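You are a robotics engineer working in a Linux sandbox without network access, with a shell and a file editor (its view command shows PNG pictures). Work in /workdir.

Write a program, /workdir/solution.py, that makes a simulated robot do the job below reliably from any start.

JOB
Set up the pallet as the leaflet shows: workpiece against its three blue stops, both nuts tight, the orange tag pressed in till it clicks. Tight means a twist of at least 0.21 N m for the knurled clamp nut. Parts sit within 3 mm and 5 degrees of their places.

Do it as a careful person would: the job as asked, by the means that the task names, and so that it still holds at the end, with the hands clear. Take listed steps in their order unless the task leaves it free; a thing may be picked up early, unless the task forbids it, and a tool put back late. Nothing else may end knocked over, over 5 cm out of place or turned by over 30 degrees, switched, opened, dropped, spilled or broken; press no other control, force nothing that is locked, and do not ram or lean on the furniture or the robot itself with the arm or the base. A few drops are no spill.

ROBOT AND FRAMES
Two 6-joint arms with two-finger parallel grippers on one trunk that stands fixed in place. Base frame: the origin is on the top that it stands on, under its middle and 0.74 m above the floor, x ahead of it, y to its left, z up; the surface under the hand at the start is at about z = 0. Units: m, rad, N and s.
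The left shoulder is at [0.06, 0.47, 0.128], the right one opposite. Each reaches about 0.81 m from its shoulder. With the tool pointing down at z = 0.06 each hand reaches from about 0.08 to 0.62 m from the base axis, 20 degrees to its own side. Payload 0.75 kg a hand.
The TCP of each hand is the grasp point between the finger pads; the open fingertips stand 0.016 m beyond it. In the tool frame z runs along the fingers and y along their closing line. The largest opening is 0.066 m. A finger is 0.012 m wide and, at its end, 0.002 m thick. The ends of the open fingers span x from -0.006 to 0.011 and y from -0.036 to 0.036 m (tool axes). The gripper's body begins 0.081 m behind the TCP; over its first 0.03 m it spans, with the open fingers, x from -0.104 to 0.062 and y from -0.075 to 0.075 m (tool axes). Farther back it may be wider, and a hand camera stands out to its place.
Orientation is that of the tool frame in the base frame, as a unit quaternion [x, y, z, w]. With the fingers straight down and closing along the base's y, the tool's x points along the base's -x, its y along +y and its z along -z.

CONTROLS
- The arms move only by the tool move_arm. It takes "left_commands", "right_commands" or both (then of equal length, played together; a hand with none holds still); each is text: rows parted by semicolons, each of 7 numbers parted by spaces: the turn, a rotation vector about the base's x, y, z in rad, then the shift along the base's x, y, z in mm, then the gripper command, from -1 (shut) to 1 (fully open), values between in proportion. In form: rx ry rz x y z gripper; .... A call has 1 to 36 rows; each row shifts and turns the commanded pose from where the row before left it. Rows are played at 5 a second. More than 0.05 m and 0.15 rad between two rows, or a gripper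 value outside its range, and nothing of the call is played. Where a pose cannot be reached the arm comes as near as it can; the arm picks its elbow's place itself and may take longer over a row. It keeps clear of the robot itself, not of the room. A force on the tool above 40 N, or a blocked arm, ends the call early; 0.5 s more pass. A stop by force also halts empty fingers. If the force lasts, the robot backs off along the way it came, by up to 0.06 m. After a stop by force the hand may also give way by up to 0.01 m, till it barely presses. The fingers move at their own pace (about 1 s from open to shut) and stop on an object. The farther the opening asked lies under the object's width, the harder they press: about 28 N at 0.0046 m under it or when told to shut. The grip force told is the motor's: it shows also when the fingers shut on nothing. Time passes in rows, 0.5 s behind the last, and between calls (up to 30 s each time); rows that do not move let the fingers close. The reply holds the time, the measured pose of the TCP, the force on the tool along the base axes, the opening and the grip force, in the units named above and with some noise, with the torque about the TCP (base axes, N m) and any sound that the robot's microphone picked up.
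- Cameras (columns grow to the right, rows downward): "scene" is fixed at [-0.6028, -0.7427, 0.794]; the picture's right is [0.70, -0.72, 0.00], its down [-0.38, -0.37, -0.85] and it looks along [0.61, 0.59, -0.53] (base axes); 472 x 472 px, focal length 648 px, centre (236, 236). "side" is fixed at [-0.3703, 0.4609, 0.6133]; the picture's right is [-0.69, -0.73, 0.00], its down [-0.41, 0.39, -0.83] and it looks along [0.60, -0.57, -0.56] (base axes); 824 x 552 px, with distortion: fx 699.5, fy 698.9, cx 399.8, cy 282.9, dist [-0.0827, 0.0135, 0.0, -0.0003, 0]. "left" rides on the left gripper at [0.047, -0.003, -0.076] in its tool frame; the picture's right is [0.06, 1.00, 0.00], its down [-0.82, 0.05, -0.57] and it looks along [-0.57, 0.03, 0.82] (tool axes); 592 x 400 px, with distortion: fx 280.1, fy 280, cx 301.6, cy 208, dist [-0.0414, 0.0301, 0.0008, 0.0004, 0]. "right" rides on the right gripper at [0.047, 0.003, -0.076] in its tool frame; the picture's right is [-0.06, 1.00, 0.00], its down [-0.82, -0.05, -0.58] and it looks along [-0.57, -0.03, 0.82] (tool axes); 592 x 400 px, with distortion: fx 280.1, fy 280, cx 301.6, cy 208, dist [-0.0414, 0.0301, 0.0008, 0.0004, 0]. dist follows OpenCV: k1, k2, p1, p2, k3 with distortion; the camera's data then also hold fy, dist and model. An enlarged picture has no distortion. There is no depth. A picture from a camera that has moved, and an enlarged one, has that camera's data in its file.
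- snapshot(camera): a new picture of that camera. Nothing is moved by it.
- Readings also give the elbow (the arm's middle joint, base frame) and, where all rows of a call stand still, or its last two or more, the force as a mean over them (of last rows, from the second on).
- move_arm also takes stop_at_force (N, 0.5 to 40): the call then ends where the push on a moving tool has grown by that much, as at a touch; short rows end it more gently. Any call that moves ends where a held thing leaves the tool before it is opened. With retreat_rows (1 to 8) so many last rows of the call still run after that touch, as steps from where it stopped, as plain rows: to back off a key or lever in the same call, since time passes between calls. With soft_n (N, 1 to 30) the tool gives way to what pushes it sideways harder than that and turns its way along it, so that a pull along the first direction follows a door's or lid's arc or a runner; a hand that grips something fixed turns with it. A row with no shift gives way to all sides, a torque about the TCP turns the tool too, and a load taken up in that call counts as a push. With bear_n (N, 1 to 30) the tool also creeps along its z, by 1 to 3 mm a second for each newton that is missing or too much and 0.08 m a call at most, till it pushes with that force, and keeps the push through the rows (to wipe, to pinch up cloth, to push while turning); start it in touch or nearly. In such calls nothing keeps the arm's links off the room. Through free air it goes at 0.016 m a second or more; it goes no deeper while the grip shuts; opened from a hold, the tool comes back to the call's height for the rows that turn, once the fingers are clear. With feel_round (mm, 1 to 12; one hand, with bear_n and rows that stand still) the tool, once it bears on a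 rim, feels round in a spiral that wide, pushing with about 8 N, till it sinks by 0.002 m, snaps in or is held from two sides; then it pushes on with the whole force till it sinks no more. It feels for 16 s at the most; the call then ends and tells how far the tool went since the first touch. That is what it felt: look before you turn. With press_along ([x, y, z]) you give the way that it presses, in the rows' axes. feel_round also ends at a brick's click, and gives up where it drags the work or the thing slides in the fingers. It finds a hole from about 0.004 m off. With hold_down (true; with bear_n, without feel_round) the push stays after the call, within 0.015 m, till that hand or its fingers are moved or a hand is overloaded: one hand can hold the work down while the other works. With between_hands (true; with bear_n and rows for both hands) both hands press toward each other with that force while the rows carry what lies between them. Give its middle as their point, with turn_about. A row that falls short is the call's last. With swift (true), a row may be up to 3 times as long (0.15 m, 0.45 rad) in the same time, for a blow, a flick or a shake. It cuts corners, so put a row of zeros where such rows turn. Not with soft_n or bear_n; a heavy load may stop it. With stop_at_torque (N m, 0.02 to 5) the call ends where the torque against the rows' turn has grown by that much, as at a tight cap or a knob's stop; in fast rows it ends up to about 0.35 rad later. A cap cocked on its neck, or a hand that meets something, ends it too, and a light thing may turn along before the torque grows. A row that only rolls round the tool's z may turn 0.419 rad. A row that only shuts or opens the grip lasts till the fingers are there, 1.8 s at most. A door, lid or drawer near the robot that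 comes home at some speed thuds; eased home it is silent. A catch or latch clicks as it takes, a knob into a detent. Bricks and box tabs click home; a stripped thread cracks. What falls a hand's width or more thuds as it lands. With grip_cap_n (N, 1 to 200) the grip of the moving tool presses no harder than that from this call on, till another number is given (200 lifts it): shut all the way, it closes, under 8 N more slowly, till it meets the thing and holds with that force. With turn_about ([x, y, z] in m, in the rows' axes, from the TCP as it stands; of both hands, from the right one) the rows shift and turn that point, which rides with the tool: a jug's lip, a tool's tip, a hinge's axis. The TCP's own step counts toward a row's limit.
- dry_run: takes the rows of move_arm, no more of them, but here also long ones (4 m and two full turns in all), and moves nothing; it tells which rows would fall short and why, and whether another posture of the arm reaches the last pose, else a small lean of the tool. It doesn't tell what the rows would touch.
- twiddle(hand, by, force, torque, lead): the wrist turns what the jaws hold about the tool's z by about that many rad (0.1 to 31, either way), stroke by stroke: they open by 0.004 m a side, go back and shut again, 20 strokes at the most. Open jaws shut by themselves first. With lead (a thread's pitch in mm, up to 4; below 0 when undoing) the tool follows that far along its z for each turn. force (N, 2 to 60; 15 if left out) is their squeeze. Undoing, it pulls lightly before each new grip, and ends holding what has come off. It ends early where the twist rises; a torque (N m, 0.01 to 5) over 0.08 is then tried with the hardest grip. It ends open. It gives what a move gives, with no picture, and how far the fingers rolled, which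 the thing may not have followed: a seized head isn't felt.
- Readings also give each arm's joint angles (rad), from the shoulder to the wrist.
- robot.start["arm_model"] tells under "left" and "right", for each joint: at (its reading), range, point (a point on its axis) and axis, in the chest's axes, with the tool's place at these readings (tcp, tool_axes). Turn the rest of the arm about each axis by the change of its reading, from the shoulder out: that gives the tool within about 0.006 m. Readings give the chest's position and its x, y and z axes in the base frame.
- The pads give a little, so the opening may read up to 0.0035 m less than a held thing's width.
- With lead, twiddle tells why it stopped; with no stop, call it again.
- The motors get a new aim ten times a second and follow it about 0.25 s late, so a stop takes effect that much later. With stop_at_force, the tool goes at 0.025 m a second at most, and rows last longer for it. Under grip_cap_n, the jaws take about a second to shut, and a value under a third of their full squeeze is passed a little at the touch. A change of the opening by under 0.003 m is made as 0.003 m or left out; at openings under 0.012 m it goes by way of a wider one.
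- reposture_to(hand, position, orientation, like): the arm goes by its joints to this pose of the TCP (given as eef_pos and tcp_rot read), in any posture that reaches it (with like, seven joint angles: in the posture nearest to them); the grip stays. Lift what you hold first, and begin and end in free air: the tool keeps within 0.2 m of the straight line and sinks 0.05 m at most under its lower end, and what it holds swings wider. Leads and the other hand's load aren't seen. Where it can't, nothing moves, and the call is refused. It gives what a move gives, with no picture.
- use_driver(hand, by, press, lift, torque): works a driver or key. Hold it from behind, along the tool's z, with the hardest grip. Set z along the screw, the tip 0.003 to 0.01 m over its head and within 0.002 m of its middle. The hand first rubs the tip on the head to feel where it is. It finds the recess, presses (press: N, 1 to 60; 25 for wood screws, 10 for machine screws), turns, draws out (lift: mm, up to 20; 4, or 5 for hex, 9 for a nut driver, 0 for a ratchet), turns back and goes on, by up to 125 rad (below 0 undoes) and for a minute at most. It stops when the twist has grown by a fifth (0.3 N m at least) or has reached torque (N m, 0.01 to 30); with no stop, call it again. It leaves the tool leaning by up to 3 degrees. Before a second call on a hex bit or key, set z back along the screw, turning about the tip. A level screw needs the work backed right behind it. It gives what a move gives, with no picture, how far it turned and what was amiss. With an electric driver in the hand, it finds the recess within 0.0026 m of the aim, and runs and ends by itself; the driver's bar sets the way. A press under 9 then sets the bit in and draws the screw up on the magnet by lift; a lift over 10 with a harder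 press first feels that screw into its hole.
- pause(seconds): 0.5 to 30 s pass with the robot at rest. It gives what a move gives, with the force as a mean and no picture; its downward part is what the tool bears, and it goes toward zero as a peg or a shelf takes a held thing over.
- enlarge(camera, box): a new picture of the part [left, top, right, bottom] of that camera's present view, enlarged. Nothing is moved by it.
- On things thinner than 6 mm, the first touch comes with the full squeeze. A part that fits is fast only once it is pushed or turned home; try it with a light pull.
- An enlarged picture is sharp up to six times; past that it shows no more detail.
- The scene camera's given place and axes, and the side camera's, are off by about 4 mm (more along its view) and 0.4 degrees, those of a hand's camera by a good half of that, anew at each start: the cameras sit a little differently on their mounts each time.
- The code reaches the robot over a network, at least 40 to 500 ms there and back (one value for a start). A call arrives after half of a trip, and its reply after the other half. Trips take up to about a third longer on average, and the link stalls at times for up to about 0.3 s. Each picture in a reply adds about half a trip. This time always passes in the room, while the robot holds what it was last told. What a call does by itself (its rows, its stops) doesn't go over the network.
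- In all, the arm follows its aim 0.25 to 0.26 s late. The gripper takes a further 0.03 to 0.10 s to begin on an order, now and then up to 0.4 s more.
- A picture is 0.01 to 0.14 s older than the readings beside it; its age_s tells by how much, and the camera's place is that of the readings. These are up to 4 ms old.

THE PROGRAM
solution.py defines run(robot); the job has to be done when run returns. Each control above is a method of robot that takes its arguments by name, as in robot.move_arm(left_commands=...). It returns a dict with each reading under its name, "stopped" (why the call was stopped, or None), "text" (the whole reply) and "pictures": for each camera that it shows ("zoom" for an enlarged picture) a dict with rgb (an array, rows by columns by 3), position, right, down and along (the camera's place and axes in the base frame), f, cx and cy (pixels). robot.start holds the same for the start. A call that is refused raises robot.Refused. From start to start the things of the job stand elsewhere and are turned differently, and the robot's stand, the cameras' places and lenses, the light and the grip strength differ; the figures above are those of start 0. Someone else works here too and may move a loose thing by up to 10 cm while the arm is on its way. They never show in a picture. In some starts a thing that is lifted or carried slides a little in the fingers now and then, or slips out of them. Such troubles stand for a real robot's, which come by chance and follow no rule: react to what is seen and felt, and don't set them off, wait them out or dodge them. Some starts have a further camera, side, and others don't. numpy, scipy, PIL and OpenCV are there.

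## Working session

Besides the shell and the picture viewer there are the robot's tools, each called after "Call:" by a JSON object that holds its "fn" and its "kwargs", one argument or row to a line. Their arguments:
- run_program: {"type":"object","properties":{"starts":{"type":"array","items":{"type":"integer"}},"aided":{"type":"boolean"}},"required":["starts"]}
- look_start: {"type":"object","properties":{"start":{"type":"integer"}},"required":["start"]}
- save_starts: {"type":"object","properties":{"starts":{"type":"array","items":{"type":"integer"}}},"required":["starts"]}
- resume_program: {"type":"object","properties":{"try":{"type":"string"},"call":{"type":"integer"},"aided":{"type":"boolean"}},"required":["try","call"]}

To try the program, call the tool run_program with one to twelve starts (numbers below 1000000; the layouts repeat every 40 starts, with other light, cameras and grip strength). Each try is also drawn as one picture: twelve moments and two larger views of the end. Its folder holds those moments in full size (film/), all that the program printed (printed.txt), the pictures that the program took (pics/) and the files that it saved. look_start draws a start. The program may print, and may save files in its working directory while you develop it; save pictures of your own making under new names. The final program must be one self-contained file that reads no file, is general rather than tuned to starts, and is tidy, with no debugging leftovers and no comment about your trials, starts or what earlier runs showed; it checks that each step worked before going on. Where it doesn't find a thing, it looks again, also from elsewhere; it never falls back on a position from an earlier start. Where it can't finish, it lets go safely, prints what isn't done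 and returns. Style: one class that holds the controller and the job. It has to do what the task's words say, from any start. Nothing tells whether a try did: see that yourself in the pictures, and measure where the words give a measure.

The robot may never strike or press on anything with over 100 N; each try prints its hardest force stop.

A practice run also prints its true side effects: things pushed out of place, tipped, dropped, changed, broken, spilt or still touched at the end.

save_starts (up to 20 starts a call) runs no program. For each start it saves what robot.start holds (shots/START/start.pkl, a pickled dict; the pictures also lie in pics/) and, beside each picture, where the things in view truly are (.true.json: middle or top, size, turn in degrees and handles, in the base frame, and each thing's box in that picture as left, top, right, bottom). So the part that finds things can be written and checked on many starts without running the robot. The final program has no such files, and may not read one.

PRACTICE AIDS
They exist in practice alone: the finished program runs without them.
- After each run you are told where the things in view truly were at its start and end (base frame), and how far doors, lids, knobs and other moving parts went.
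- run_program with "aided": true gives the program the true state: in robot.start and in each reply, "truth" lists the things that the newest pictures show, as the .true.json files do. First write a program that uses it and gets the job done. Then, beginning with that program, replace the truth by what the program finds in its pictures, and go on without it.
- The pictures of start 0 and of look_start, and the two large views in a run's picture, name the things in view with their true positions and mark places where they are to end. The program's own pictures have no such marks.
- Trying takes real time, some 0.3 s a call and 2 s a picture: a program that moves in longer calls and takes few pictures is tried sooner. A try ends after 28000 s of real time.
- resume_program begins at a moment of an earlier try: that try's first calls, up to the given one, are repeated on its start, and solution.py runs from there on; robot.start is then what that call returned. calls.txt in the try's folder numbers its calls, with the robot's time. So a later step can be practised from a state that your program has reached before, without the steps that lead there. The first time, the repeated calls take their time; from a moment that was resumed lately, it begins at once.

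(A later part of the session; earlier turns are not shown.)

```bash
cd /workdir && sed -n 300,560p src/m9_steps.py
```

```text
        self.travel(arm, raised(self.pallet.pose @ place @ inverse(arm.hold),
                                max(rim + 35, STUD_TOP + 15 - place[2, 3])))
        self.check_hold(arm)
        goal = self.pallet_as_seen(arm) @ place @ inverse(arm.hold)
        if norm(step_between(arm.tool, goal)[:3]) > 8 * DEG:
            raise Mishap(f"the {arm.held.model.name} has swung in the fingers")
        self.travel(arm, raised(goal, rim + 14))

    def probe(self, arm, touch):
        """Pushes down lightly from the touch for as long as it gives, and once harder if the part
        sticks after it has begun to go in. Tells how deep that went."""
        aim, force = -1.0, 7
        for _ in range(5):
            before = arm.tool[2, 3]
            self.bear(arm, raised(touch, aim), -force * Z)
            depth, stuck = (touch - arm.tool)[2, 3], before - arm.tool[2, 3] < 1.2
            LOG('peck', arm.held.model.name, (arm.tool - touch)[:3, 3], self.reply[arm.name + "_ft_force"])
            if depth > 5.5 or stuck and (depth < 2.5 or force > 7):
                break
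            aim, force = -depth - 0.5, force + 5 * stuck
        return depth

    def insert(self, arm, step, place):
        """Gets the held part into its hole or onto its stud, trying a little aside if it balks."""
        self.bring(arm, place, step.rim)
        for aside in ((0, 0), (0, 0), (1, 0), (-1, 0), (0, 1), (0, -1)):
            goal = self.hover(arm, place, step.rim, arm.tool[:3, :2] @ aside * [1, 1, 0])
            if self.probe(arm, raised(goal, step.rim)) > min(5.5, step.rim - step.drop - 2):
                self.glide(arm, raised(goal, step.drop), pace=0.2, trust=0)
                self.weigh_hold(arm, arm.hold)
                LOG('down', (arm.tool - goal)[:3, 3], angle_between(arm.held.pose[:3, 2], Z) / DEG, self.reply[arm.name + "_ft_force"])
                part = arm.held
                if (max(part.support, part.agreement) > 0.3 and part.pose[2, 2] > np.cos(12 * DEG)
                        and (part.pose - self.pallet.pose @ place)[2, 3] < step.rim - 3):
                    return
                break
            self.glide(arm, raised(goal, step.rim + 8), trust=0.5)
            self.check_hold(arm)
            if arm.held.pose[2, 2] < np.cos(4 * DEG):
                break
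        raise Mishap(f"the {step.name} won't go in")

    def lay_in(self, arm, place):
        """Lowers the workpiece beside its stops, pushes it against them and sets it on the pads."""
        beside, push = shift(BESIDE_STOPS) @ place, self.pallet.pose[:3, :3] @ [-2.5, 3, 0]
        self.bring(arm, beside, 18)
        goal = shift(-self.pallet.pose[:3, :3] @ BESIDE_STOPS) @ self.hover(arm, beside, 0)
        for height, force in ((1.5, push), (-1, push - 3 * Z)):
            self.bear(arm, raised(goal, height), force)
            LOG('lay', (arm.tool - goal)[:3, 3] @ self.pallet.pose[:3, :3], self.reply[arm.name + "_ft_force"])
        self.bear(arm, arm.tool, -3 * Z)
        LOG('lay', (arm.tool - goal)[:3, 3] @ self.pallet.pose[:3, :3], self.reply[arm.name + "_ft_force"])

    def inspect(self, arm, part, step, above=0.0):
        """The pose, in the pallet's frame, of a part that should be so far above its place."""
        pallet = self.pallet_as_seen(arm)
        part.pose = raised(pallet @ step.place, above)
        loose = [1e-3, 1e-3, 0.05, 2, 2, 0.3] if part.model.flat else [0.01, 0.01, 1e-3, 0.1, 0.1, 3]
        if not self.refit(arm, part, stiffness(loose, part.pose)):
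            self.lose(part)
            raise Mishap(f"the {step.name} is not in its place")
        found = inverse(pallet) @ part.pose
        part.pose = self.pallet.pose @ found
        LOG('misfit', step.name, step_between(step.place, found) * [57, 57, 57, 1, 1, 1])
        return found

    def height_of(self, step):
        return (step.part.pose - self.pallet.pose @ step.place)[2, 3]

    def fit_part(self, step):
        arm = next((arm for arm in self.arms if arm.held), None) or self.fetch(step)
        if arm is None:
            return
        for _ in range(3):
            cost, place = self.placement(arm, step)
            if cost < 7:
                break
            way = self.takeover(arm, arm.held.model, inverse(arm.hold), arm.width,
                                self.placing_costs(self.other(arm), arm.held, step))
            if cost <= way.cost + HANDOVER_COST:
                break
            arm = self.hand_over(arm, way)
            cost = np.inf
        if np.isinf(cost):
            self.put_down(arm)
            raise Mishap(f"no way to fit the {step.name} as it was held")
        part = arm.held
        LOG('placing', arm.name, round(cost, 1), (self.pallet.pose @ place @ inverse(arm.hold))[:3, :3:2].T)
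        self.clicked = False
        if step.name == "workpiece":
            self.lay_in(arm, place)
        else:
            self.insert(arm, step, place)
        self.let_go(arm)
        if not sits_right(step, self.inspect(arm, part, step, step.proud)):
            part.sure = step.name == "workpiece"
            raise Mishap(f"the {step.name} does not sit right")
        step.part = part

    def swing_room(self, arm, part):
        """Tool poses over the nut, from the start to the end of the longest stroke there is
        room for."""
        joints = np.tile(joints_for(arm.links, tool_pose(carry(part.pose, 22 * Z), 0)), (29, 1))
        joints[:, 5] = np.linspace(-2.7, 2.7, 29) * arm.plain.mirror
        tools = forward(arm.links, joints)
        free = np.min([self.free_room(arm, raised(tools, -lower), hand_shape(40), self.things(part), 5.0)
                       for lower in (0, (part.pose[2, 3] - PALLET_TOP) - 55)], axis=0) > 3
        free &= clearance(hand_shape(40), tools, self.body + [self.leaflet]) > 12
        return max(np.split(tools[free], np.nonzero(np.diff(np.nonzero(free)[0]) > 1)[0] + 1), key=len)

    def tighten(self, step):
        """Runs the nut down its stud stroke by stroke, till it takes the full torque."""
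        part = step.part
        arm, tools = max(((arm, self.swing_room(arm, part)) for arm in self.arms[::-1]),
                         key=lambda way: len(way[1]))
        if len(tools) < 6:
            raise Mishap("no room to turn the nut")
        stroke = (len(tools) - 1) * 5.4 / 28
        LOG('stroke', arm.name, stroke)
        self.park(self.other(arm))
        arm.grip = 40
        self.travel(arm, raised(tools[0], 20))
        twists = [0.0]
        while len(twists) < 80 / stroke:
            self.inspect(arm, part, step, self.height_of(step))
            over = pose(tools[0, :3, :3], carry(part.pose, 22 * Z))
            if angle_between(arm.tool[:3, 2], -Z) > 1.5 * DEG or arm.tool[2, 3] > over[2, 3] + 5:
                self.glide(arm, over)
            self.settle(arm, over, 1.0)
            start = arm.joints[5]
            twists.append(self.turn_nut(arm, stroke, snug=twists[-1] > 0.18))
            self.set_grip(arm, 40)
            turned_by = (arm.joints[5] - start) * arm.plain.mirror
            part.pose = raised(part.pose, -min(THREAD_LEAD * turned_by, max(self.height_of(step), 0)))
            if twists[-1] > AMPLE_TWIST or sorted(twists)[-2] > LEAST_TWIST:
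                self.glide(arm, backed(arm.tool, 30), trust=0.5)
                if self.inspect(arm, part, step, self.height_of(step))[2, 3] < step.place[2, 3] + 2:
                    return
                raise Mishap("the nut binds before it is down")
            self.settle(arm, over, 2.0)
            self.roll(arm, -turned_by)
        raise Mishap("the nut won't come tight")

    def turn_nut(self, arm, stroke, snug):
        """One stroke: swift while the nut runs free, then in small steps till the twist is ample
        or the fingers slide off. Tells the greatest twist."""
        self.set_grip(arm, 0)
        if arm.gap < 20:
            raise Mishap("the nut is not in the grip")
        start, end, most = arm.tool, arm.joints[5] * arm.plain.mirror + stroke, 0.0
        if not snug:
            self.send(arm, [raised(arm.command, -THREAD_LEAD * stroke)])
            try:
                self.roll(arm, stroke, stop_at_torque=0.15)
            except Mishap:
                LOG('snug', self.reply['stopped'])
                if "torque" not in str(self.reply["stopped"]):
                    raise
        for _ in range(14):
            if (most > AMPLE_TWIST or arm.joints[5] * arm.plain.mirror > end - 0.08
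                    or norm((arm.tool - start)[:2, 3]) > 8):
                break
            self.roll(arm, 0.1)
            most = max(most, -np.dot(self.reply[arm.name + "_ft_torque"], arm.reading[:3, 2]))
            LOG('twist', round(-np.dot(self.reply[arm.name + "_ft_torque"], arm.reading[:3, 2]), 2), arm.joints[5].round(3), (arm.tool - start)[:3, 3], self.reply[arm.name + "_ft_force"], round(arm.gap, 1))
        return most

    def press_home(self, step):
        """Pushes on the tag with shut fingers, harder and harder, till it clicks."""
        part = step.part
        yaw, lean = grid(np.arange(0, 360, 15), (-20, -10, 0, 10, 20)).T * DEG
        tips = shift([-3.5, 0, -FINGERTIP[2]])
        arm, tool = self.stance(tool_pose(carry(part.pose, 14 * Z), yaw, lean) @ tips, 16, part)
        arm.grip = 23
        self.travel(arm, raised(tool, 30))
        self.inspect(arm, part, step, self.height_of(step))
        touch = pose(tool[:3, :3], carry(part.pose, 14 * Z)) @ tips
        self.set_grip(arm, 0)
        self.glide(arm, raised(touch, 8))
        self.settle(arm, raised(touch, 3), 1.0)
        for force in (16, 22, 28, 34):
            self.bear(arm, touch, -force * Z)
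            LOG('press', force, (arm.tool - touch)[:3, 3], self.reply[arm.name + "_ft_force"], extra(self.reply))
            if self.clicked:
                break
        self.glide(arm, raised(touch, 30), trust=0.5)
        self.set_grip(arm, 23)
        if self.inspect(arm, part, step)[2, 3] > 4.5 or not self.clicked:
            raise Mishap("the tag won't click home")

    # ------------------------------------------------------------ the job

    def recover(self, step):
        """Gets the hands back into free air. A part is put down if it is unclear how it is held,
        or if the step fails time after time; then its place gets a fresh look."""
        self.read(self.robot.pause(seconds=1))
        for arm in sorted(self.arms, key=lambda arm: bool(arm.held)):
            if not arm.held and arm.grip < arm.gap - 3:
                self.set_grip(arm, min(arm.gap + 8, FULL_GAP))
            goal = raised(arm.tool, 45) if arm.held else backed(arm.tool, 45)
            hand, things = hand_shape(round(arm.gap)), self.surroundings(arm, arm.held)
            near = min(clearance(hand, arm.tool, things, 30.0)[0], lowest(hand, arm.tool) - 30) < 30
            if near and self.ease(arm, goal) > -0.1 and clearance(hand, goal, things)[0] > 0:
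                self.glide(arm, goal)
            if not arm.held:
                self.park(arm)
            elif not self.see_hold(arm) or step.tries % 3 == 0:
                self.put_down(arm)
                self.look_closely((self.pallet.pose @ step.place)[:3, 3], None)

    def carry_out(self, step):
        """One step. Before the pads get covered, and at the end, all on the pallet is checked."""
        if not self.parts:
            self.survey()
        if step.part is None:
            self.fit_part(step)
        if step.name == "nut":
            self.tighten(step)
        if step.name == "tag":
            self.press_home(step)
        step.done = True
        following = self.next_step()
        if following is None or following.name == "workpiece":
            self.search(self.pallet.pose[:3, 3], 70)

    def next_step(self):
        return next((step for step in self.steps if not step.done), None)

    def work(self):
        """Does the steps in their order, each till it has worked or its tries are used up."""
        troubles = Mishap, ValueError, self.robot.Refused
        while (step := self.next_step()) and step.tries < TRIES_PER_STEP:
            try:
                self.carry_out(step)
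                MARK(self, 'done ' + step.name)
            except troubles as trouble:
                print(f"{step.name}: {trouble}")
                MARK(self, 'mishap ' + str(trouble) + ('' if isinstance(trouble, Mishap) else traceback.format_exc()[-600:]))
                step.tries += 1
                try:
                    self.recover(step)
                except troubles as trouble:
                    print(f"{step.name}: {trouble}")
                    LOG('further ' + str(trouble) + ('' if isinstance(trouble, Mishap) else traceback.format_exc()[-600:]))
        for arm in self.arms:
            if arm.held:
                with suppress(*troubles):
                    self.put_down(arm)
            with suppress(*troubles):
                self.park(arm)
        undone = [step.name for step in self.steps if not step.done]
        print("Not done: " + ", ".join(undone) if undone else "The pallet is set up.")
```

```bash
cd /workdir && cat src/m1_geom.py src/m2_shapes.py
```

```text
"""Set up a grid pallet as its leaflet shows, with two arms and their hand cameras.

Lengths are in millimetres and angles in radians. Poses are 4 x 4 matrices; most helpers also
take stacks of them.
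"""
from contextlib import suppress
from functools import lru_cache
from types import SimpleNamespace as Record

import cv2
import numpy as np
from scipy.ndimage import gaussian_filter
from scipy.optimize import least_squares
from scipy.spatial import ConvexHull
from scipy.spatial.transform import Rotation

DEG = np.pi / 180
X, Y, Z = np.eye(3)
norm = np.linalg.norm


class Mishap(Exception):
    """Something did not go as it was meant to; the step may be tried again."""


# ---------------------------------------------------------------- poses

def pose(rotation, position):
    shape = np.broadcast_shapes(np.shape(rotation)[:-2], np.shape(position)[:-1])
    result = np.tile(np.eye(4), shape + (1, 1))
    result[..., :3, :3], result[..., :3, 3] = rotation, position
    return result


def shift(vector):
    return pose(np.eye(3), vector)


def turn(vector):
    rotation = Rotation.from_rotvec(np.reshape(vector, (-1, 3))).as_matrix()
    return pose(rotation.reshape(np.shape(vector) + (3,)), np.zeros(3))


def about(axis, angle):
    return turn(np.multiply.outer(angle, axis))


def along(axis, length):
    return shift(np.multiply.outer(length, axis))


def inverse(frame):
    back = np.swapaxes(frame[..., :3, :3], -1, -2)
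    return pose(back, -(back @ frame[..., :3, 3:])[..., 0])


def carry(frame, points):
    """One point or rows of points, taken from the frame's axes into the outer ones."""
    if np.ndim(points) == 1:
        return frame[..., :3, :3] @ points + frame[..., :3, 3]
    return points @ np.swapaxes(frame[..., :3, :3], -1, -2) + frame[..., None, :3, 3]


def nudged(frame, step):
    """The frame, turned about its origin by step[:3] and shifted by step[3:], in outer axes."""
    return pose(turn(step[..., :3])[..., :3, :3] @ frame[..., :3, :3],
                frame[..., :3, 3] + step[..., 3:])


def step_between(start, end):
    """The step for which nudged(start, step) is end."""
    rotation = end[..., :3, :3] @ np.swapaxes(start[..., :3, :3], -1, -2)
    vector = Rotation.from_matrix(rotation.reshape(-1, 3, 3)).as_rotvec()
    return np.concatenate([vector.reshape(rotation.shape[:-1]),
                           end[..., :3, 3] - start[..., :3, 3]], axis=-1)


def resembles(frame, others, angle=20 * DEG, distance=120):
    """Whether poses are roughly the same."""
    step = step_between(frame, others)
    return (norm(step[..., :3], axis=-1) < angle) & (norm(step[..., 3:], axis=-1) < distance)


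def raised(frame, height):
    return along(Z, height) @ frame


def backed(tool, length):
    return tool @ along(Z, -np.asarray(length))


def unit(vector):
    return vector / (norm(vector, axis=-1, keepdims=True) + 1e-12)


def angle_between(a, b):
    return np.arctan2(norm(np.cross(a, b), axis=-1), np.sum(a * b, axis=-1))


def swung(frame, direction):
    """The frame, turned about its origin the shortest way till its z runs in the direction."""
    axis = frame[:3, 2]
    return nudged(frame, np.r_[unit(np.cross(axis, direction)) * angle_between(axis, direction),
                               0, 0, 0])


def levelled(frame, height):
    return raised(swung(frame, Z), height - frame[2, 3])


def straight(start, end, count):
    """Poses evenly spread from one to the other, both included."""
    return nudged(start, np.outer(np.linspace(0, 1, count), step_between(start, end)))


def tool_pose(position, yaw, lean=0.0):
    """Fingers down and the camera looking toward yaw; a lean above 0 lifts the camera."""
    return shift(position) @ about(Z, yaw) @ about(Y, np.pi + np.asarray(lean))


def grid(*ranges):
    """All combinations of the given values, one to a row."""
    return np.stack(np.meshgrid(*ranges, indexing="ij"), axis=-1).reshape(-1, len(ranges))


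# ---------------------------------------------------------------- the arms

ELBOW_OFFSET, UPPER_ARM, FOREARM, WRIST_TO_TCP = 59.55, 300.0, 300.0, 199.8
JOINT_STIFFNESS = np.array([43, 265, 227, 10, 37, 10]) * 1000.0
FAULT_SPREAD = np.repeat([0.015, 0.05, 0.003, 3.5, 0.002, 1.7], 3)


def linkage(mirror, faults=np.zeros(18)):
    """An arm whose six joints, base and camera mount are off by the faults."""
    return Record(mirror=mirror, offsets=faults[..., :6],
                  base=nudged(shift([60, -470 * mirror, 128]), faults[..., 6:12]),
                  mount=nudged(np.eye(4), faults[..., 12:18]))


def link_poses(links, joints):
    """Poses of the upper arm, the forearm, the wrist and the tool."""
    waist, shoulder, elbow, roll, pitch, spin = np.moveaxis(joints + links.offsets, -1, 0)
    upper = links.base @ about(Z, links.mirror * waist) @ about(Y, shoulder)
    fore = upper @ shift([ELBOW_OFFSET, 0, UPPER_ARM]) @ about(Y, elbow)
    wrist = fore @ along(Z, FOREARM) @ about(Z, links.mirror * roll) @ about(Y, pitch)
    return upper, fore, wrist, wrist @ about(Z, links.mirror * spin) @ along(Z, WRIST_TO_TCP)


def forward(links, joints):
    return link_poses(links, joints)[3]


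def joints_for(links, tool):
    """Joint angles for a tool pose, elbow up and wrist bent down; a far pose stretches the arm."""
    tool = inverse(links.base) @ tool
    wrist = tool[..., :3, 3] - tool[..., :3, 2] * WRIST_TO_TCP
    upper, bend = np.hypot(ELBOW_OFFSET, UPPER_ARM), np.arctan2(ELBOW_OFFSET, UPPER_ARM)
    reach = np.clip(norm(wrist, axis=-1), 50, upper + FOREARM - 0.1)
    waist = np.arctan2(wrist[..., 1], wrist[..., 0])
    shoulder = (np.arctan2(norm(wrist[..., :2], axis=-1), wrist[..., 2]) - bend
                - np.arccos((upper ** 2 + reach ** 2 - FOREARM ** 2) / (2 * upper * reach)))
    elbow = np.pi + bend - np.arccos((upper ** 2 + FOREARM ** 2 - reach ** 2)
                                     / (2 * upper * FOREARM))
    rest = about(Y, -shoulder - elbow) @ about(Z, -waist) @ tool
    return np.stack([links.mirror * waist, shoulder, elbow,
                     links.mirror * np.arctan2(rest[..., 1, 2], rest[..., 0, 2]),
                     np.arccos(np.clip(rest[..., 2, 2], -1, 1)),
                     links.mirror * np.arctan2(rest[..., 2, 1], -rest[..., 2, 0])],
                    axis=-1) - links.offsets


def aim_for(links, joints, way=0):
    """The pose to command so that the soft joints, turning that way, come to rest as wanted."""
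    upper, fore, hand = np.sin(np.cumsum(joints[[1, 2, 4]] + [0.2, -0.2, 0]))
    sag = np.array([0, 12 * upper + 11 * fore + hand, 9 * fore + 3 * hand, 0, 3 * hand, 0])
    friction = np.array([5, 4, 3.5, 1.4, 1.8, 5]) + 0.35 * abs(sag)
    return forward(links, joints + (way * friction - sag) / 1000)


def lead_for(links, joints, force):
    """How far the joints' aims must run ahead for the tool to push with just this force."""
    tools = forward(links, joints + 1e-3 * np.eye(7, 6))
    return (tools[:6, :3, 3] - tools[6, :3, 3]) / 1e-3 @ force / JOINT_STIFFNESS


def calibrate(arms):
    """Gives each arm the linkage that its sightings of the pallet show, and tells the move that
    takes the pallet from where it was assumed to where it truly is."""
    spread = np.r_[FAULT_SPREAD, FAULT_SPREAD, 0, 0, 0.1, 30, 30, 0]
    records = [list(map(np.array, zip(*arm.sightings))) for arm in arms]

    def misses(scaled):
        values, result = scaled * spread, [scaled]
        for arm, faults, record in zip(arms, values[:36].reshape(2, 18), records):
            arm.links = linkage(arm.links.mirror, faults)
            joints, cameras, weights = record
            errors = step_between(forward(arm.links, joints) @ arm.links.mount @ arm.lens,
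                                  nudged(np.eye(4), values[36:]) @ cameras)
            result.append(np.einsum("kij,kj->ki", weights, errors).ravel())
        return np.concatenate(result)

    best = least_squares(misses, np.zeros(42), loss="soft_l1", f_scale=2.5, ftol=1e-4).x
    misses(best)
    return nudged(np.eye(4), best[36:] * spread[36:])


# ---------------------------------------------------------------- shapes made of convex pieces

(TABLE, CREAM, METAL, DIM, BLACK, BLUE, RED, GREEN, ORANGE, BROWN, OTHER, HIDDEN, CHROME,
 BARE) = range(14)
CREASE = HIDDEN  # the colour of a line within a face that shows only from close by
EDGE_TRUST = {METAL: 0.4, CREAM: 0.5, OTHER: 0.1, CHROME: 0.7}
SIGHT_LINES = unit(grid(*[np.linspace(-1, 1, 5)] * 3))
SIGHT_LINES = np.unique(SIGHT_LINES[norm(SIGHT_LINES, axis=1) > 0.5].round(4), axis=0)


def circle(radius, centre=(0, 0), sides=32):
    angles = np.arange(sides) * 2 * np.pi / sides
    return np.c_[np.cos(angles), np.sin(angles)] * radius + centre


def rounded(length, width, radius, centre=(0, 0), sides=20):
    angles = (np.arange(sides) + 0.5) * 2 * np.pi / sides
    ring = np.c_[np.cos(angles), np.sin(angles)]
    return ring * radius + np.sign(ring) * [length / 2 - radius, width / 2 - radius] + centre


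def at_height(outline, height):
    return np.c_[outline, np.full(len(outline), height)]


def patch(spans, height=20):
    """Points spread over a rectangle."""
    return at_height(grid(*[np.linspace(*span, 8) for span in spans]), height)


def piece(colour, corners, rough=None):
    """A convex piece. Sight lines and clearances go by its rough corners."""
    rough = np.asarray(corners if rough is None else rough, float)
    centre = (rough.min(axis=0) + rough.max(axis=0)) / 2
    return Record(colour=colour, corners=np.asarray(corners, float), rough=rough, centre=centre,
                  radius=norm(rough - centre, axis=1).max(), trust=EDGE_TRUST.get(colour, 1.0),
                  planes=np.unique(ConvexHull(rough).equations.round(3) + 0.0, axis=0))


def turned(colour, profile, centre=(0, 0)):
    """A piece from the lathe; the profile lists (radius, height)."""
    fine, rough = (np.vstack([at_height(circle(r, centre, sides), z) for r, z in set(profile)])
                   for sides in (32, 12))
    return piece(colour, fine, rough)


def disc(colour, radius, bottom, top, lower=0.0, upper=0.0):
    """A cylinder whose lower and upper rims are chamfered by so much."""
    return turned(colour, [(radius - lower, bottom), (radius, bottom + lower),
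                           (radius, top - upper), (radius - upper, top)])


def slab(colour, outline, bottom, top, lower=0.0, upper=0.0):
    """A prism whose lower and upper rims are chamfered by about so much."""
    inward = (outline.mean(axis=0) - outline) / (np.ptp(outline, axis=0) / 2)
    layers = {(lower, bottom), (0.0, bottom + lower), (0.0, top - upper), (upper, top)}
    return piece(colour, np.vstack([at_height(outline + inward * by, z) for by, z in layers]),
                 np.vstack([at_height(outline, bottom), at_height(outline, top)]))


def box(colour, *spans):
    return piece(colour, grid(*spans))


def mark(colour, outline, height, facing=1, trust=1.0):
    """A patch or the mouth of a hole on a level face; the outline runs counterclockwise."""
    corners = at_height(outline, height)
    return Record(colour=colour, corners=corners, rough=corners, facing=facing, trust=trust)


def along_lines(starts, ends, spacing):
    """Evenly spread points on lines, and for each the number of its line."""
    counts = np.ceil(norm(ends - starts, axis=1) / spacing).astype(int)
    line = np.repeat(np.arange(len(starts)), counts)
    share = (np.arange(len(line)) - np.repeat(np.cumsum(counts) - counts, counts) + 0.5)
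    return starts[line] + (ends - starts)[line] * (share / counts[line])[:, None], line


def hull_edges(corners):
    """Both ends of each edge and the normals of the two faces that meet there."""
    hull = ConvexHull(corners)
    face, slot = np.nonzero(hull.neighbors > np.arange(len(hull.neighbors))[:, None])
    first, second = hull.equations[face, :3], hull.equations[hull.neighbors[face, slot], :3]
    real = np.sum(first * second, axis=1) < 0.9999
    starts, ends = (corners[hull.simplices[face, (slot + k) % 3]] for k in (1, 2))
    return starts[real], ends[real], first[real], second[real]


def edge_table(pieces, marks, spacing):
    """Points that may lie on an outline: they do where just one of their two faces is in view."""
    rows = []
    for item in pieces + marks:
        if any(item is face for face in marks):
            starts, ends = item.corners, np.roll(item.corners, -1, axis=0)
            first = np.tile(Z * item.facing, (len(starts), 1))
            second, outward = first * 0, np.cross(ends - starts, Z)
        else:
            starts, ends, first, second = hull_edges(item.corners)
            outward = first + second
        points, line = along_lines(starts, ends, spacing)
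        length = norm(ends - starts, axis=1) / np.bincount(line)
        rows.append([points, unit(ends - starts)[line], unit(outward)[line], first[line],
                     second[line], np.full(len(line), item.colour), item.trust * length[line]])
    names = "points", "tangents", "outward", "first", "second", "colours", "weights"
    return Record(**dict(zip(names, map(np.concatenate, zip(*rows)))))


def surface_points(corners, count):
    """Points spread over a hull, with their normals and the area that each stands for."""
    hull = ConvexHull(corners)
    a, b, c = np.moveaxis(corners[hull.simplices], 1, 0)
    areas = np.cumsum(norm(np.cross(b - a, c - a), axis=1) / 2)
    index = np.arange(count) + 0.5
    face = np.searchsorted(areas, index / count * areas[-1])
    u, v = np.sqrt(index * 0.7549 % 1)[:, None], (index * 0.5698 % 1)[:, None]
    points = (1 - u) * a[face] + u * ((1 - v) * b[face] + v * c[face])
    return points, hull.equations[face, :3], np.full(count, areas[-1] / count)


def spot_table(pieces, marks):
    """Coloured spots on a shape, and the area that each shows along each of the sight lines."""
    rows, marks = [], [face for face in marks if face.colour != CREASE]
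    for item in pieces:
        if item.colour < OTHER:
            count = int(np.clip(ConvexHull(item.corners).area ** 0.6 * 1.2, 20, 500))
            points, normals, areas = surface_points(item.corners, count)
            for face in marks:
                ring = face.corners[:, :2].astype(np.float32)
                covered = [cv2.pointPolygonTest(ring, (x, y), False) > 0 for x, y, _ in points]
                areas[covered & (abs(points[:, 2] - face.corners[0, 2]) < 0.5)] = 0
            rows.append([points, normals, areas, np.full(count, item.colour)])
    for face in marks:
        if face.colour != OTHER:
            middle = face.corners.mean(axis=0)
            points = middle + 0.6 * (face.corners[::len(face.corners) // 4][:4] - middle)
            area = cv2.contourArea(face.corners[:, :2].astype(np.float32))
            rows.append([points, np.tile(Z * face.facing, (4, 1)), np.full(4, area),
                         np.full(4, face.colour)])
    points, normals, areas, colours = map(np.concatenate, zip(*rows))
    shown = np.array([areas * np.maximum(normals @ line, 0)
                      * ~shadowed(pieces, line * 1000, points) for line in SIGHT_LINES])
    used = shown.max(axis=0) > 0
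    return Record(points=points[used], colours=colours[used], shown=shown[:, used])


def shadowed(pieces, eye, points):
    """Which points have one of the pieces between them and the eye."""
    rays = points - eye
    lengths = norm(rays, axis=1)
    rays = rays / lengths[:, None]
    result = np.zeros(len(points), bool)
    for item in pieces:
        toward = item.centre - eye
        passing = toward @ toward - (rays @ toward) ** 2 < item.radius ** 2
        near = np.nonzero(passing & ~result)[0]
        if len(near):
            slope = rays[near] @ item.planes[:, :3].T + 1e-9
            cross = (-0.2 - item.planes[:, 3] - item.planes[:, :3] @ eye) / slope
            enter = np.where(slope < 0, cross, 0).max(axis=1)
            leave = np.where(slope > 0, cross, np.inf).min(axis=1)
            result[near] = enter < np.minimum(leave, lengths[near] - 1)
    return result


def shape(name, pieces, marks=(), spacing=1.0, flat=False, **traits):
    """A rigid shape with what is needed to see it and to keep clear of it."""
    marks = list(marks)
    rims = [along_lines(*hull_edges(item.rough)[:2], 7.0)[0] for item in pieces]
    points = np.vstack([item.rough for item in pieces] + rims)
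    points = points[np.unique((points / 2.5).round(), axis=0, return_index=True)[1]]
    centre = (points.min(axis=0) + points.max(axis=0)) / 2
    model = Record(name=name, pieces=pieces, marks=marks, points=points, centre=centre, flat=flat,
                   radius=norm(points - centre, axis=1).max(), **traits)
    if spacing:
        model.edges, model.spots = edge_table(pieces, marks, spacing), spot_table(pieces, marks)
    return model
```

```bash
cd /workdir && cat src/m3_things.py src/m4_sight.py
```

```text
# ---------------------------------------------------------------- the things of the job

PALLET_TOP, PITCH, STUD_TOP = 24.0, 30.0, 70.0
FINGERTIP, LENS_PLACE = np.array([2.0, 0.0, 16.0]), np.array([47.0, 2.9, -75.7])
SIGHT_LINE = np.linspace(LENS_PLACE, FINGERTIP, 11)[2:8]
PALLET_ROWS = ("o.ooo.o", "..S.S..", "..o.o..", ".o.o.o.", "o.o.o.o")  # hole, plug or stud


def site(column, row):
    return np.array([(column - 4) * PITCH, (row - 3) * PITCH])


def pallet_shape():
    pieces, marks = [slab(METAL, rounded(220, 160, 8), -PALLET_TOP, 0)], []
    for row, signs in enumerate(PALLET_ROWS, 1):
        for column, sign in enumerate(signs, 1):
            centre = site(column, row)
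            if sign == "S":
                pieces += [turned(BLACK, [(5, 0), (5, STUD_TOP - 1), (4, STUD_TOP)], centre),
                           turned(OTHER, [(8.5, 0), (8.5, 8)], centre)]
            elif sign == "o":
                marks.append(mark(DIM, circle(5.6, centre), 0, trust=0.2))
            else:
                marks.append(mark(BROWN, circle(5.35, centre), 0, trust=2.0))
    plugs = np.array([face.corners.mean(axis=0) for face in marks if face.colour == BROWN])
    return shape("pallet", pieces, marks, 2.0, colour=METAL, plugs=plugs, height=PALLET_TOP)


def tray_shapes():
    holes = np.delete(grid((-69, -23, 23, 69), (-46, 0, 46)), 9, axis=0)
    rack = shape("pin tray", [slab(CREAM, rounded(180, 134, 6), -21, 0)],
                 [mark(OTHER, circle(5.4, centre), 0) for centre in holes], 2.0,
                 colour=CREAM, height=21.0)
    tray = shape("clamp tray", [slab(CREAM, rounded(230, 150, 6), -13, 0)], (), 2.0,
                 colour=CREAM, height=13.0)
    return rack, tray


def grasp_table(model, holds):
    """Tool poses in a part's frame. A hold gives a point, the part's width there and how far
    the fingertips reach past the point. Grasps of one kind differ only by a spin of the part."""
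    spins = about(Z, np.arange(0, 360, 180 if model.flat else 15) * DEG)
    own, rows = Record(model=model, pose=np.eye(4)), []
    for point, width, depth in holds:
        leaning = about(Y, np.arange(0, 360, 10) * DEG) @ shift(depth * Z - FINGERTIP)
        for tool in leaning[clearance(hand_shape(width + 2), shift(point) @ leaning, [own]) > 0.3]:
            end_on = abs(unit(carry(tool, LENS_PLACE))[2]) ** 16 * (not model.flat)
            rows += [(shift(point) @ spin @ tool, width, 6 / depth + 2 * end_on,
                      len(rows) + k * model.flat)
                     for k, spin in enumerate(spins)]
    return Record(**dict(zip(("poses", "widths", "costs", "kinds"), map(np.array, zip(*rows)))))


def part_shape(name, colour, pieces, holds, marks=(), flat=False):
    """A loose part. Its origin is the middle of its seat, and its z points up once it is fitted.
    It is sought in each way that it may rest, about the heart of its main piece."""
    heart = pieces[0].centre
    angles = grid(np.arange(0, 360, 30), [0] if flat else [55, 90])
    angles = np.vstack([angles] + [[(0, 0), (0, 180)]] * (not flat)) * DEG
    rests = about(Z, angles[:, 0]) @ about(Y, angles[:, 1]) @ shift(-heart)
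    reverse = shift(heart) @ about(Z if flat else Y, np.pi) @ shift(-heart)
    model = shape(name, pieces, marks, colour=colour, heart=heart, rests=rests, reverse=reverse,
                  flat=flat)
    model.grasps = grasp_table(model, holds)
    return model


def part_shapes():
    def shank(colour=METAL):
        return disc(colour, 5, -12, 0, 0.8)

    def creases(*rings):
        return [mark(CREASE, circle(radius), height) for radius, height in rings]

    sphere = [(8 * np.cos(a), 24 + 8 * np.sin(a)) for a in np.linspace(-80, 80, 9) * DEG]
    nose = np.array([(-40, -11), (28, -11), (38, -6), (38, 6), (28, 11), (-40, 11)])
    block = rounded(100, 58, 3)
    by_shank = (-7.5 * Z, 10, 4)
    return {model.name: model for model in (
        part_shape("workpiece", METAL,
                   [slab(METAL, block, 23, 24, 0, 1), slab(OTHER, block, 0, 23, 1)],
                   [((x, 0, 14), 58, 8) for x in (0, -8, 8)],
                   [mark(OTHER, rounded(40, 29, 5, (-22, 7)), 24),
                    mark(OTHER, circle(12, (26, 7)), 24)], flat=True),
        part_shape("strap", BROWN, [slab(BROWN, nose, 0, 12, 0.8, 0.8)],
                   [((x, 0, 7), 22, 4.5) for x in (0, -8, 8, -16, 16, -24, 22)],
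                   [mark(OTHER, circle(6.3), 12), mark(OTHER, circle(5.3, (-30, 0)), 12)], flat=True),
        part_shape("stop pin", BLUE, [disc(BLUE, 8, 0, 32, 0.4, 2), shank()],
                   [(height * Z, 16, depth) for height, depth in ((22, 9), (24, 5), (8, 5))]
                   + [by_shank], creases((8, 30), (6, 32))),
        part_shape("rest pad", RED,
                   [disc(RED, 10, 0, 11, 0.4, 0.8), disc(METAL, 9, 11, 14, 0, 0.6), shank()],
                   [(7 * Z, 20, 4.5), by_shank]),
        part_shape("datum ball", GREEN, [disc(GREEN, 8, 0, 12, 0.4, 0.6), disc(OTHER, 3.5, 12, 17),
                                         turned(CHROME, sphere), shank()],
                   [(7.5 * Z, 16, 5), (9 * Z, 16, 4), by_shank]),
        part_shape("tag", ORANGE, [disc(ORANGE, 10, 0, 14, 0.4, 1.5), shank(ORANGE)],
                   [(8 * Z, 20, 4.5), (9.5 * Z, 20, 4), by_shank], creases((10, 12.5), (8.5, 14))),
        part_shape("heel post", BLACK,
                   [disc(BLACK, 9, 0, 38, 0.4, 0.6), disc(METAL, 4, 38, 47, 0, 1.5), shank()],
                   [(height * Z, 18, depth) for height, depth in ((28, 9), (29, 5), (9, 5))]),
        part_shape("nut", BLACK, [disc(BLACK, 14.9, 6, 18, 0.8, 1), disc(BLACK, 10, 0, 6)],
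                   [(12 * Z, 30, 6)], [mark(OTHER, circle(6), 18, trust=0.3)]),
        part_shape("washer", METAL, [disc(METAL, 13, 4.5, 5, 0, 0.5), disc(OTHER, 13, 0, 4.5, 0.5)],
                   [(3 * Z, 26, 1.5), (2.5 * Z, 26, 6)], [mark(OTHER, circle(5.8), 5, trust=0.3)]))}


# The leaflet's steps in their order. Each has a part and its place in the pallet's frame, and how
# far above that place the part meets its hole or stud, is let go, and then comes to rest.
STEPS = [Record(name=name, place=shift([*site(*hole), height]) @ about(Z, spin * DEG), rim=rim,
                drop=drop, proud=proud)
         for name, holes, height, spin, rim, drop, proud in (
             ("rest pad", [(4, 4), (3, 3), (5, 3)], 0, 0, 12, 0, 0),
             ("stop pin", [(3, 5), (5, 5), (2, 4)], 0, 0, 12, 0, 0),
             ("datum ball", [(7, 5), (1, 1)], 0, 0, 12, 0, 0),
             ("heel post", [(5, 1), (3, 1)], 0, 0, 12, 0, 0),
             ("workpiece", [(4 - 2 / PITCH, 3 + 23 / PITCH)], 14, 0, 0, 0, 0),
             ("strap", [(5, 2), (3, 2)], 38, 90, 32, 0, 0),
             ("washer", [(5, 2), (3, 2)], 50, 0, 20, 6, 0),
             ("nut", [(5, 2), (3, 2)], 55, 0, 15, 9, 9),
             ("tag", [(7, 1)], 0, 0, 12, 3, 2)) for hole in holes]


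BESIDE_STOPS = np.array([2.0, -3.0, 0.0])  # where the workpiece is lowered, from its place


def sits_right(step, frame):
    """Whether a part with this pose in the pallet's frame is as it should be once let go."""
    x, y, z = (frame - step.place)[:3, 3]
    tilt = angle_between(frame[:3, 2], Z)
    spin = angle_between(frame[:3, 0], step.place[:3, 0]) * (step.name in ("workpiece", "strap"))
    if step.name == "workpiece" and max(x + 7 * spin, 30 * spin - y) > 0.7:
        return False
    return np.hypot(x, y) < 2.5 and z < step.proud + 2.2 and max(tilt, spin) < 3.5 * DEG


# ---------------------------------------------------------------- seeing

TABLE_TINT = np.array([76.0, 100.0, 90.0])
HUES = {TABLE: (178, 230, 0.11), GREEN: (195, 250, 0.46), BLUE: (100, 165, 0.25),
        RED: (338, 380, 0.22), CREAM: (260, 320, 0.065), ORANGE: (302, 338, 0.36),
        BROWN: (255, 302, 0.27)}  # from and to in degrees, and the least saturation


def evidence_table():
    """How much a pixel of each colour (columns) speaks for a surface of each colour (rows)."""
    table = np.full((14, 14), -0.5)
    table[:, [TABLE, CREAM, BARE]] = -1
    np.fill_diagonal(table, 1)
    table[:, HIDDEN] = table[[OTHER, CHROME]] = 0
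    table[[BLACK, METAL, DIM, DIM], [DIM, DIM, BLACK, METAL]] = 0.5, 0.4, 1, -0.3
    table[[METAL, METAL, ORANGE, GREEN], [CREAM, BARE, RED, BLACK]] = -0.7, 0, 0, -0.2
    return table


EVIDENCE = evidence_table()


def table_colour(rgb):
    """The colour that the bench has in this picture, or None if little of it shows."""
    red, green, blue = np.moveaxis(cv2.blur(rgb, (5, 5))[::3, ::3].astype(float), -1, 0)
    bench = (green > 1.1 * red) & (green < 1.6 * red) & (green > 45) & (green > 0.92 * blue)
    return np.median(np.c_[red[bench], green[bench], blue[bench]], axis=0) \
        if bench.mean() > 0.02 else None


def colour_labels(rgb):
    level = np.log(np.maximum(rgb, 0) + 12)
    warm, cool, light = level[..., 0] - level[..., 1], level[..., 2] - level[..., 1], level.max(2)
    hue, saturation = (np.degrees(np.arctan2(cool, warm)) - 30) % 360 + 30, np.hypot(warm, cool)
    labels = np.where(light < 4.45, DIM, METAL).astype(np.uint8)
    for colour, (start, end, least) in HUES.items():
        labels[(hue >= start) & (hue < end) & (saturation > least)] = colour
    labels[(light < 4.05) & (saturation < 0.2) & ((labels != TABLE) | (light < 3.8))] = BLACK
    return labels


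def camera_of(picture):
    axes = Rotation.from_matrix(np.array([picture[k] for k in ("right", "down", "along")]).T)
    return pose(axes.as_matrix(), np.array(picture["position"]) * 1000)


def view_of(picture, tints, enlarged=False):
    """The picture without distortion and colour cast, with its camera and colour labels. The
    tints that the bench has had in this camera are kept up to date, and tell the cast."""
    bench = None if enlarged else table_colour(picture["rgb"])
    tints += [] if bench is None else [bench / bench[1] / TABLE_TINT * TABLE_TINT[1]]
    cast = np.median(tints, axis=0) if tints else 1.0
    rgb, centre = picture["rgb"].astype(np.float32), np.array([picture["cx"], picture["cy"]]) - 0.5
    if any(picture.get("dist", ())):
        lens, plain = (np.array([[picture["f"], 0, centre[0]], [0, fy, centre[1]], [0, 0, 1]])
                       for fy in (picture["fy"], picture["f"]))
        maps = cv2.initUndistortRectifyMap(lens, np.array(picture["dist"], float), None, plain,
                                           rgb.shape[1::-1], cv2.CV_32FC1)
        rgb = cv2.remap(rgb, *maps, cv2.INTER_CUBIC, borderMode=cv2.BORDER_REPLICATE)
    rgb = cv2.GaussianBlur(rgb / np.float32(cast), (0, 0), 0.7)
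    bench = table_colour(rgb)
    rgb *= 1.0 if bench is None else np.clip(TABLE_TINT[1] / bench[1], 0.8, 1.4)
    return Record(pose=camera_of(picture), rgb=rgb, labels=colour_labels(rgb), focal=picture["f"],
                  centre=centre)


def project(view, points):
    """Pixels and depths of points."""
    local = (points - view.pose[:3, 3]) @ view.pose[:3, :3]
    depth = np.maximum(local[..., 2], 1.0)
    return local[..., :2] / depth[..., None] * view.focal + view.centre, depth


def framed(view, pixels, border=0):
    height, width = view.labels.shape
    return ((pixels[..., 0] >= border) & (pixels[..., 0] < width - 1 - border)
            & (pixels[..., 1] >= border) & (pixels[..., 1] < height - 1 - border))


def labels_at(view, labels, points):
    pixels, _ = project(view, points)
    inside = framed(view, pixels)
    index = (pixels * inside[..., None] + 0.5).astype(int)
    return np.where(inside, labels[index[..., 1], index[..., 0]], HIDDEN)


def covered(view, frame, pieces, margin):
    """The pixels that the pieces cover, and those within a margin, given as an angle."""
    mask = np.zeros(view.labels.shape, np.uint8)
    for item in pieces:
        pixels, depth = project(view, carry(frame, item.rough))
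        if depth.max() > 1:
            hull = cv2.convexHull(np.clip(pixels, -2e4, 2e4).round().astype(np.int32))
            cv2.fillConvexPoly(mask, hull, 1)
            cv2.polylines(mask, [hull], True, 1, round(2 * margin * view.focal))
    return mask > 0


def hidden(eye, points, things):
    result, rays = np.zeros(len(points), bool), unit(points - eye)
    for thing in things:
        toward = carry(thing.pose, thing.model.centre) - eye
        if np.any(toward @ toward - (rays @ toward) ** 2 < thing.model.radius ** 2):
            back = inverse(thing.pose)
            result |= shadowed(thing.model.pieces, carry(back, eye), carry(back, points))
    return result


def match(model, frames, views, labels):
    """For each pose, how many square mm of colour agree with the pictures, less those that
    don't, and how many are in sight at all."""
    points, spots = carry(frames, model.spots.points), model.spots
    score, seen = np.zeros((2, len(frames)))
    for view, picture in zip(views, labels):
        toward = np.einsum("kij,ki->kj", frames[:, :3, :3], view.pose[:3, 3] - frames[:, :3, 3])
        areas = spots.shown[np.argmax(toward @ SIGHT_LINES.T, axis=1)]
        areas = areas * np.where(spots.colours == model.colour, 1.0, 0.4)
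        found = labels_at(view, picture, points)
        score += np.sum(areas * EVIDENCE[spots.colours, found], axis=1)
        seen += np.sum(areas * (found != HIDDEN), axis=1)
    return score, seen


def agreement(thing, views, labels):
    """From -1 to 1, how well the thing's colours agree with the pictures."""
    (score,), (seen,) = match(thing.model, thing.pose[None], views, labels)
    return score / (seen + 40)


def climb(score, guesses, spread, rounds, crowd):
    """The poses near the guesses that score best, by ever finer random tries."""
    dice, best = np.random.default_rng(0), np.reshape(guesses, (-1, 4, 4))
    for level in range(rounds):
        parents = best[np.arange(max(crowd, 12 * len(best))) % len(best)]
        tries = np.concatenate([best, nudged(parents, dice.normal(size=(len(parents), 6))
                                             * spread * 0.68 ** level)])
        best = tries[np.argsort(-score(tries))[:max(12, crowd // 50)]]
    return best


def seek(model, guesses, spread, views, labels, rounds=7, crowd=160):
    """The pose near one of the guesses whose colours match best."""
    return climb(lambda tries: match(model, tries, views, labels)[0], guesses, spread, rounds, crowd)[0]


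def seek_rim(model, guesses, spread, views):
    """The same for a part that its colour doesn't set off: the edges of its top face have to run
    along edges in the pictures. Directions are complex numbers, squared to drop their sign."""
    top = np.nonzero(abs(model.edges.points[:, 2] - model.pieces[0].corners[:, 2].max()) < 0.1)[0]
    top = top[np.linspace(0, len(top) - 1, 48).astype(int)]
    ends = np.array([model.edges.points[top], model.edges.points[top] + model.edges.tangents[top]])
    fields = []
    for view in views:
        down, right = np.gradient(np.log(view.rgb.mean(axis=2).clip(0) + 30))
        runs = (down - 1j * right) ** 2
        fields.append(gaussian_filter(runs / (abs(runs) + 0.025 ** 2) * (view.labels != HIDDEN), 1.5))

    def score(tries):
        starts, stops, total = carry(tries, ends[0]), carry(tries, ends[1]), 0
        for view, field in zip(views, fields):
            pixels = project(view, starts)[0]
            runs = ((project(view, stops)[0] - pixels) @ [1, 1j] + 1e-6) ** 2
            inside = framed(view, pixels)
            columns, rows = np.moveaxis((pixels * inside[..., None] + 0.5).astype(int), -1, 0)
            total = total + np.sum((field[rows, columns] * abs(runs) / runs).real * inside, axis=1)
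        return total
    return climb(score, guesses, spread, 9, 16000)[0]


def outline(view, thing, others):
    """The points of the thing's outline that the camera can see."""
    edges, eye = thing.model.edges, view.pose[:3, 3]
    toward = carry(inverse(thing.pose), eye) - edges.points
    index = np.nonzero((np.sum(edges.first * toward, axis=1) > 0)
                       != (np.sum(edges.second * toward, axis=1) > 0))[0]
    points = carry(thing.pose, edges.points[index])
    pixels, depth = project(view, points)
    keep = framed(view, pixels, 4) & ((edges.colours[index] != CREASE) | (view.focal > 3 * depth))
    keep &= labels_at(view, view.labels, points) != HIDDEN
    keep[keep] = ~hidden(eye, points[keep], others)
    index, points, axes = index[keep], points[keep], thing.pose[:3, :3]
    tangents, rays = edges.tangents[index] @ axes.T, unit(points - eye)
    across = np.cross(tangents, rays)
    across *= np.sign(np.sum(across * (edges.outward[index] @ axes.T), axis=1))[:, None]
    pixels, depth = project(view, points)
    flat = across @ view.pose[:3, :2]
    return Record(points=points, pixels=pixels, normals=unit(flat), colours=edges.colours[index],
                  slopes=across * (view.focal / depth / (norm(flat, axis=1) + 1e-9))[:, None],
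                  weights=edges.weights[index] * norm(across, axis=1) * view.focal / depth)


def edge_offsets(view, line, reach):
    """How far out along its normal each outline point finds an edge, and how sure that is."""
    steps = np.arange(-2 * reach - 5, 2 * reach + 6) / 2
    where = (line.pixels[:, None] + line.normals[:, None] * steps[:, None]).astype(np.float32)
    profile = cv2.remap(view.rgb, where, None, cv2.INTER_LINEAR, borderMode=cv2.BORDER_REPLICATE)
    labels = cv2.remap(view.labels, where, None, cv2.INTER_NEAREST, borderValue=HIDDEN)
    alike = np.maximum(EVIDENCE[line.colours[:, None], labels], 0)
    contrast = norm(profile[:, 3:] - profile[:, :-3], axis=2)
    contrast = (contrast[:, 2:-2][:, 1:] + contrast[:, 2:-2][:, :-1]) / 2
    before, peak, after = contrast[:, :-2], contrast[:, 1:-1], contrast[:, 2:]
    merit = (np.sqrt(peak) * (peak >= np.maximum(before, after)) * (0.4 + alike[:, 1:-9])
             * (1.6 - alike[:, 9:-1]) * np.exp(-(steps[5:-5] / reach) ** 2))
    best = np.arange(len(merit)), merit.argmax(axis=1)
    before, peak, after = before[best], peak[best], after[best]
    fine = np.clip((after - before) / (4 * peak - 2 * before - 2 * after + 1e-6), -0.5, 0.5)
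    return steps[5:-5][best[1]] + fine / 2, np.clip((peak - 5) / 20, 0, 1) * (merit[best] > 0)


def stiffness(spread, frame=np.eye(4)):
    """The information matrix for a pose known to the given spreads about and along its axes."""
    axes = np.kron(np.eye(2), frame[:3, :3])
    return axes @ np.diag(1 / np.asarray(spread, float) ** 2) @ axes.T


def fit(views, things, loose, others=(), reaches=(6, 4, 2, 2)):
    """Moves the loose cameras and things, each given with the pose expected and how firmly,
    till the outlines of the things lie on edges. Each thing is told its support: the share of
    its outline that found an edge. Returns the information matrix of the result."""
    slots = {id(item): slice(6 * k, 6 * k + 6) for k, (item, _, _) in enumerate(loose)}
    screens = list(things) + list(others)
    for reach in reaches:
        rows, offsets, weights, owners = [], [], [], []
        for view in views:
            for number, thing in enumerate(things):
                line = outline(view, thing, screens)
                if len(line.points):
                    offset, sure = edge_offsets(view, line, reach)
                    row = np.zeros((len(offset), 6 * len(loose)))
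                    for item, sign in ((thing, 1), (view, -1)):
                        if id(item) in slots:
                            lever = line.points - item.pose[:3, 3]
                            row[:, slots[id(item)]] = sign * np.c_[np.cross(lever, line.slopes),
                                                                   line.slopes]
                    rows.append(row)
                    offsets.append(offset)
                    weights.append(np.c_[line.weights, sure])
                    owners.append(np.full(len(offset), number))
        firm, pull = np.zeros((6 * len(loose),) * 2), np.zeros(6 * len(loose))
        for item, expected, matrix in loose:
            firm[slots[id(item)], slots[id(item)]] = matrix
            pull[slots[id(item)]] = matrix @ step_between(item.pose, expected)
        for thing in things:
            thing.support = thing.shown = 0.0
        if not rows:
            return firm
        rows, offsets, weights, owners = map(np.concatenate, (rows, offsets, weights, owners))
        step = np.zeros(len(pull))
        for scale in (reach / 2, reach / 3, reach / 4):
            trust = weights.prod(axis=1) / (1 + ((offsets - rows @ step) / scale) ** 2) ** 2
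            information = firm + (rows.T * trust) @ rows
            step = np.linalg.solve(information, pull + rows.T @ (trust * offsets))
        for item, _, _ in loose:
            item.pose = nudged(item.pose, step[slots[id(item)]])
    good = weights[:, 0] * (weights[:, 1] > 0.2) * (abs(offsets - rows @ step) < reach / 2)
    for number, thing in enumerate(things):
        thing.shown = weights[owners == number, 0].sum()
        thing.support = good[owners == number].sum() / (thing.shown + 1e-6)
    return information


def pallet_in(view, model):
    """The pallet, found anywhere in the view by the pattern of its brass plugs, or None."""
    _, _, boxes, pixels = cv2.connectedComponentsWithStats(np.uint8(view.labels == BROWN))
    rays = np.c_[(pixels - view.centre) / view.focal, np.ones(len(pixels))] @ view.pose[:3, :3].T
    depth = (PALLET_TOP - view.pose[2, 3]) / np.minimum(rays[:, 2], -0.01)
    size = boxes[:, 2:4].max(axis=1) * depth / view.focal
    keep = (size > 5) & (size < 16) & (boxes[:, 4] > 0.5 * boxes[:, 2] * boxes[:, 3])
    pixels, spots = pixels[keep], (view.pose[:3, 3] + rays * depth[:, None])[keep] @ [1, 1j, 0]
    plugs = model.plugs @ [1, 1j, 0]
    if len(spots) < 6:
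        return None
    i, j, a, b = grid(*[np.arange(n) for n in (len(spots), len(spots), len(plugs), len(plugs))]).T
    span = abs(plugs[b] - plugs[a])
    scale = (spots[j] - spots[i]) / (plugs[b] - plugs[a] + 1e-6)
    fair = np.nonzero((i < j) & (abs(abs(scale) - 1) < 0.15) & (span > 55) & (span < 130))[0][:6000]
    laid = spots[i[fair], None] + scale[fair, None] * (plugs - plugs[a[fair], None])
    misses = abs(laid[:, None] - spots[:, None])
    lens = np.array([[view.focal, 0, view.centre[0]], [0, view.focal, view.centre[1]], [0, 0, 1]])
    for miss in misses[np.argsort(np.minimum(misses.min(axis=2), 10).sum(axis=1))[:40:8]]:
        near = miss.min(axis=1) < 7
        chosen = model.plugs[miss.argmin(axis=1)[near]]
        if len(np.unique(chosen, axis=0)) >= 6:
            solved, rotation, position = cv2.solvePnP(chosen, pixels[near], lens, None,
                                                      flags=cv2.SOLVEPNP_IPPE)
            if not solved or not np.isfinite(rotation).all():
                continue
            found = Record(model=model, pose=view.pose @ shift(position[:, 0]) @ turn(rotation[:, 0]))
            if found.pose[2, 2] > np.cos(15 * DEG) and abs(found.pose[2, 3] - PALLET_TOP) < 40:
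                fit([view], [found], [(found, found.pose, stiffness([0.05] * 3 + [20] * 3))])
                if found.support > 0.72 and found.shown > 600:
                    return found
    return None
```

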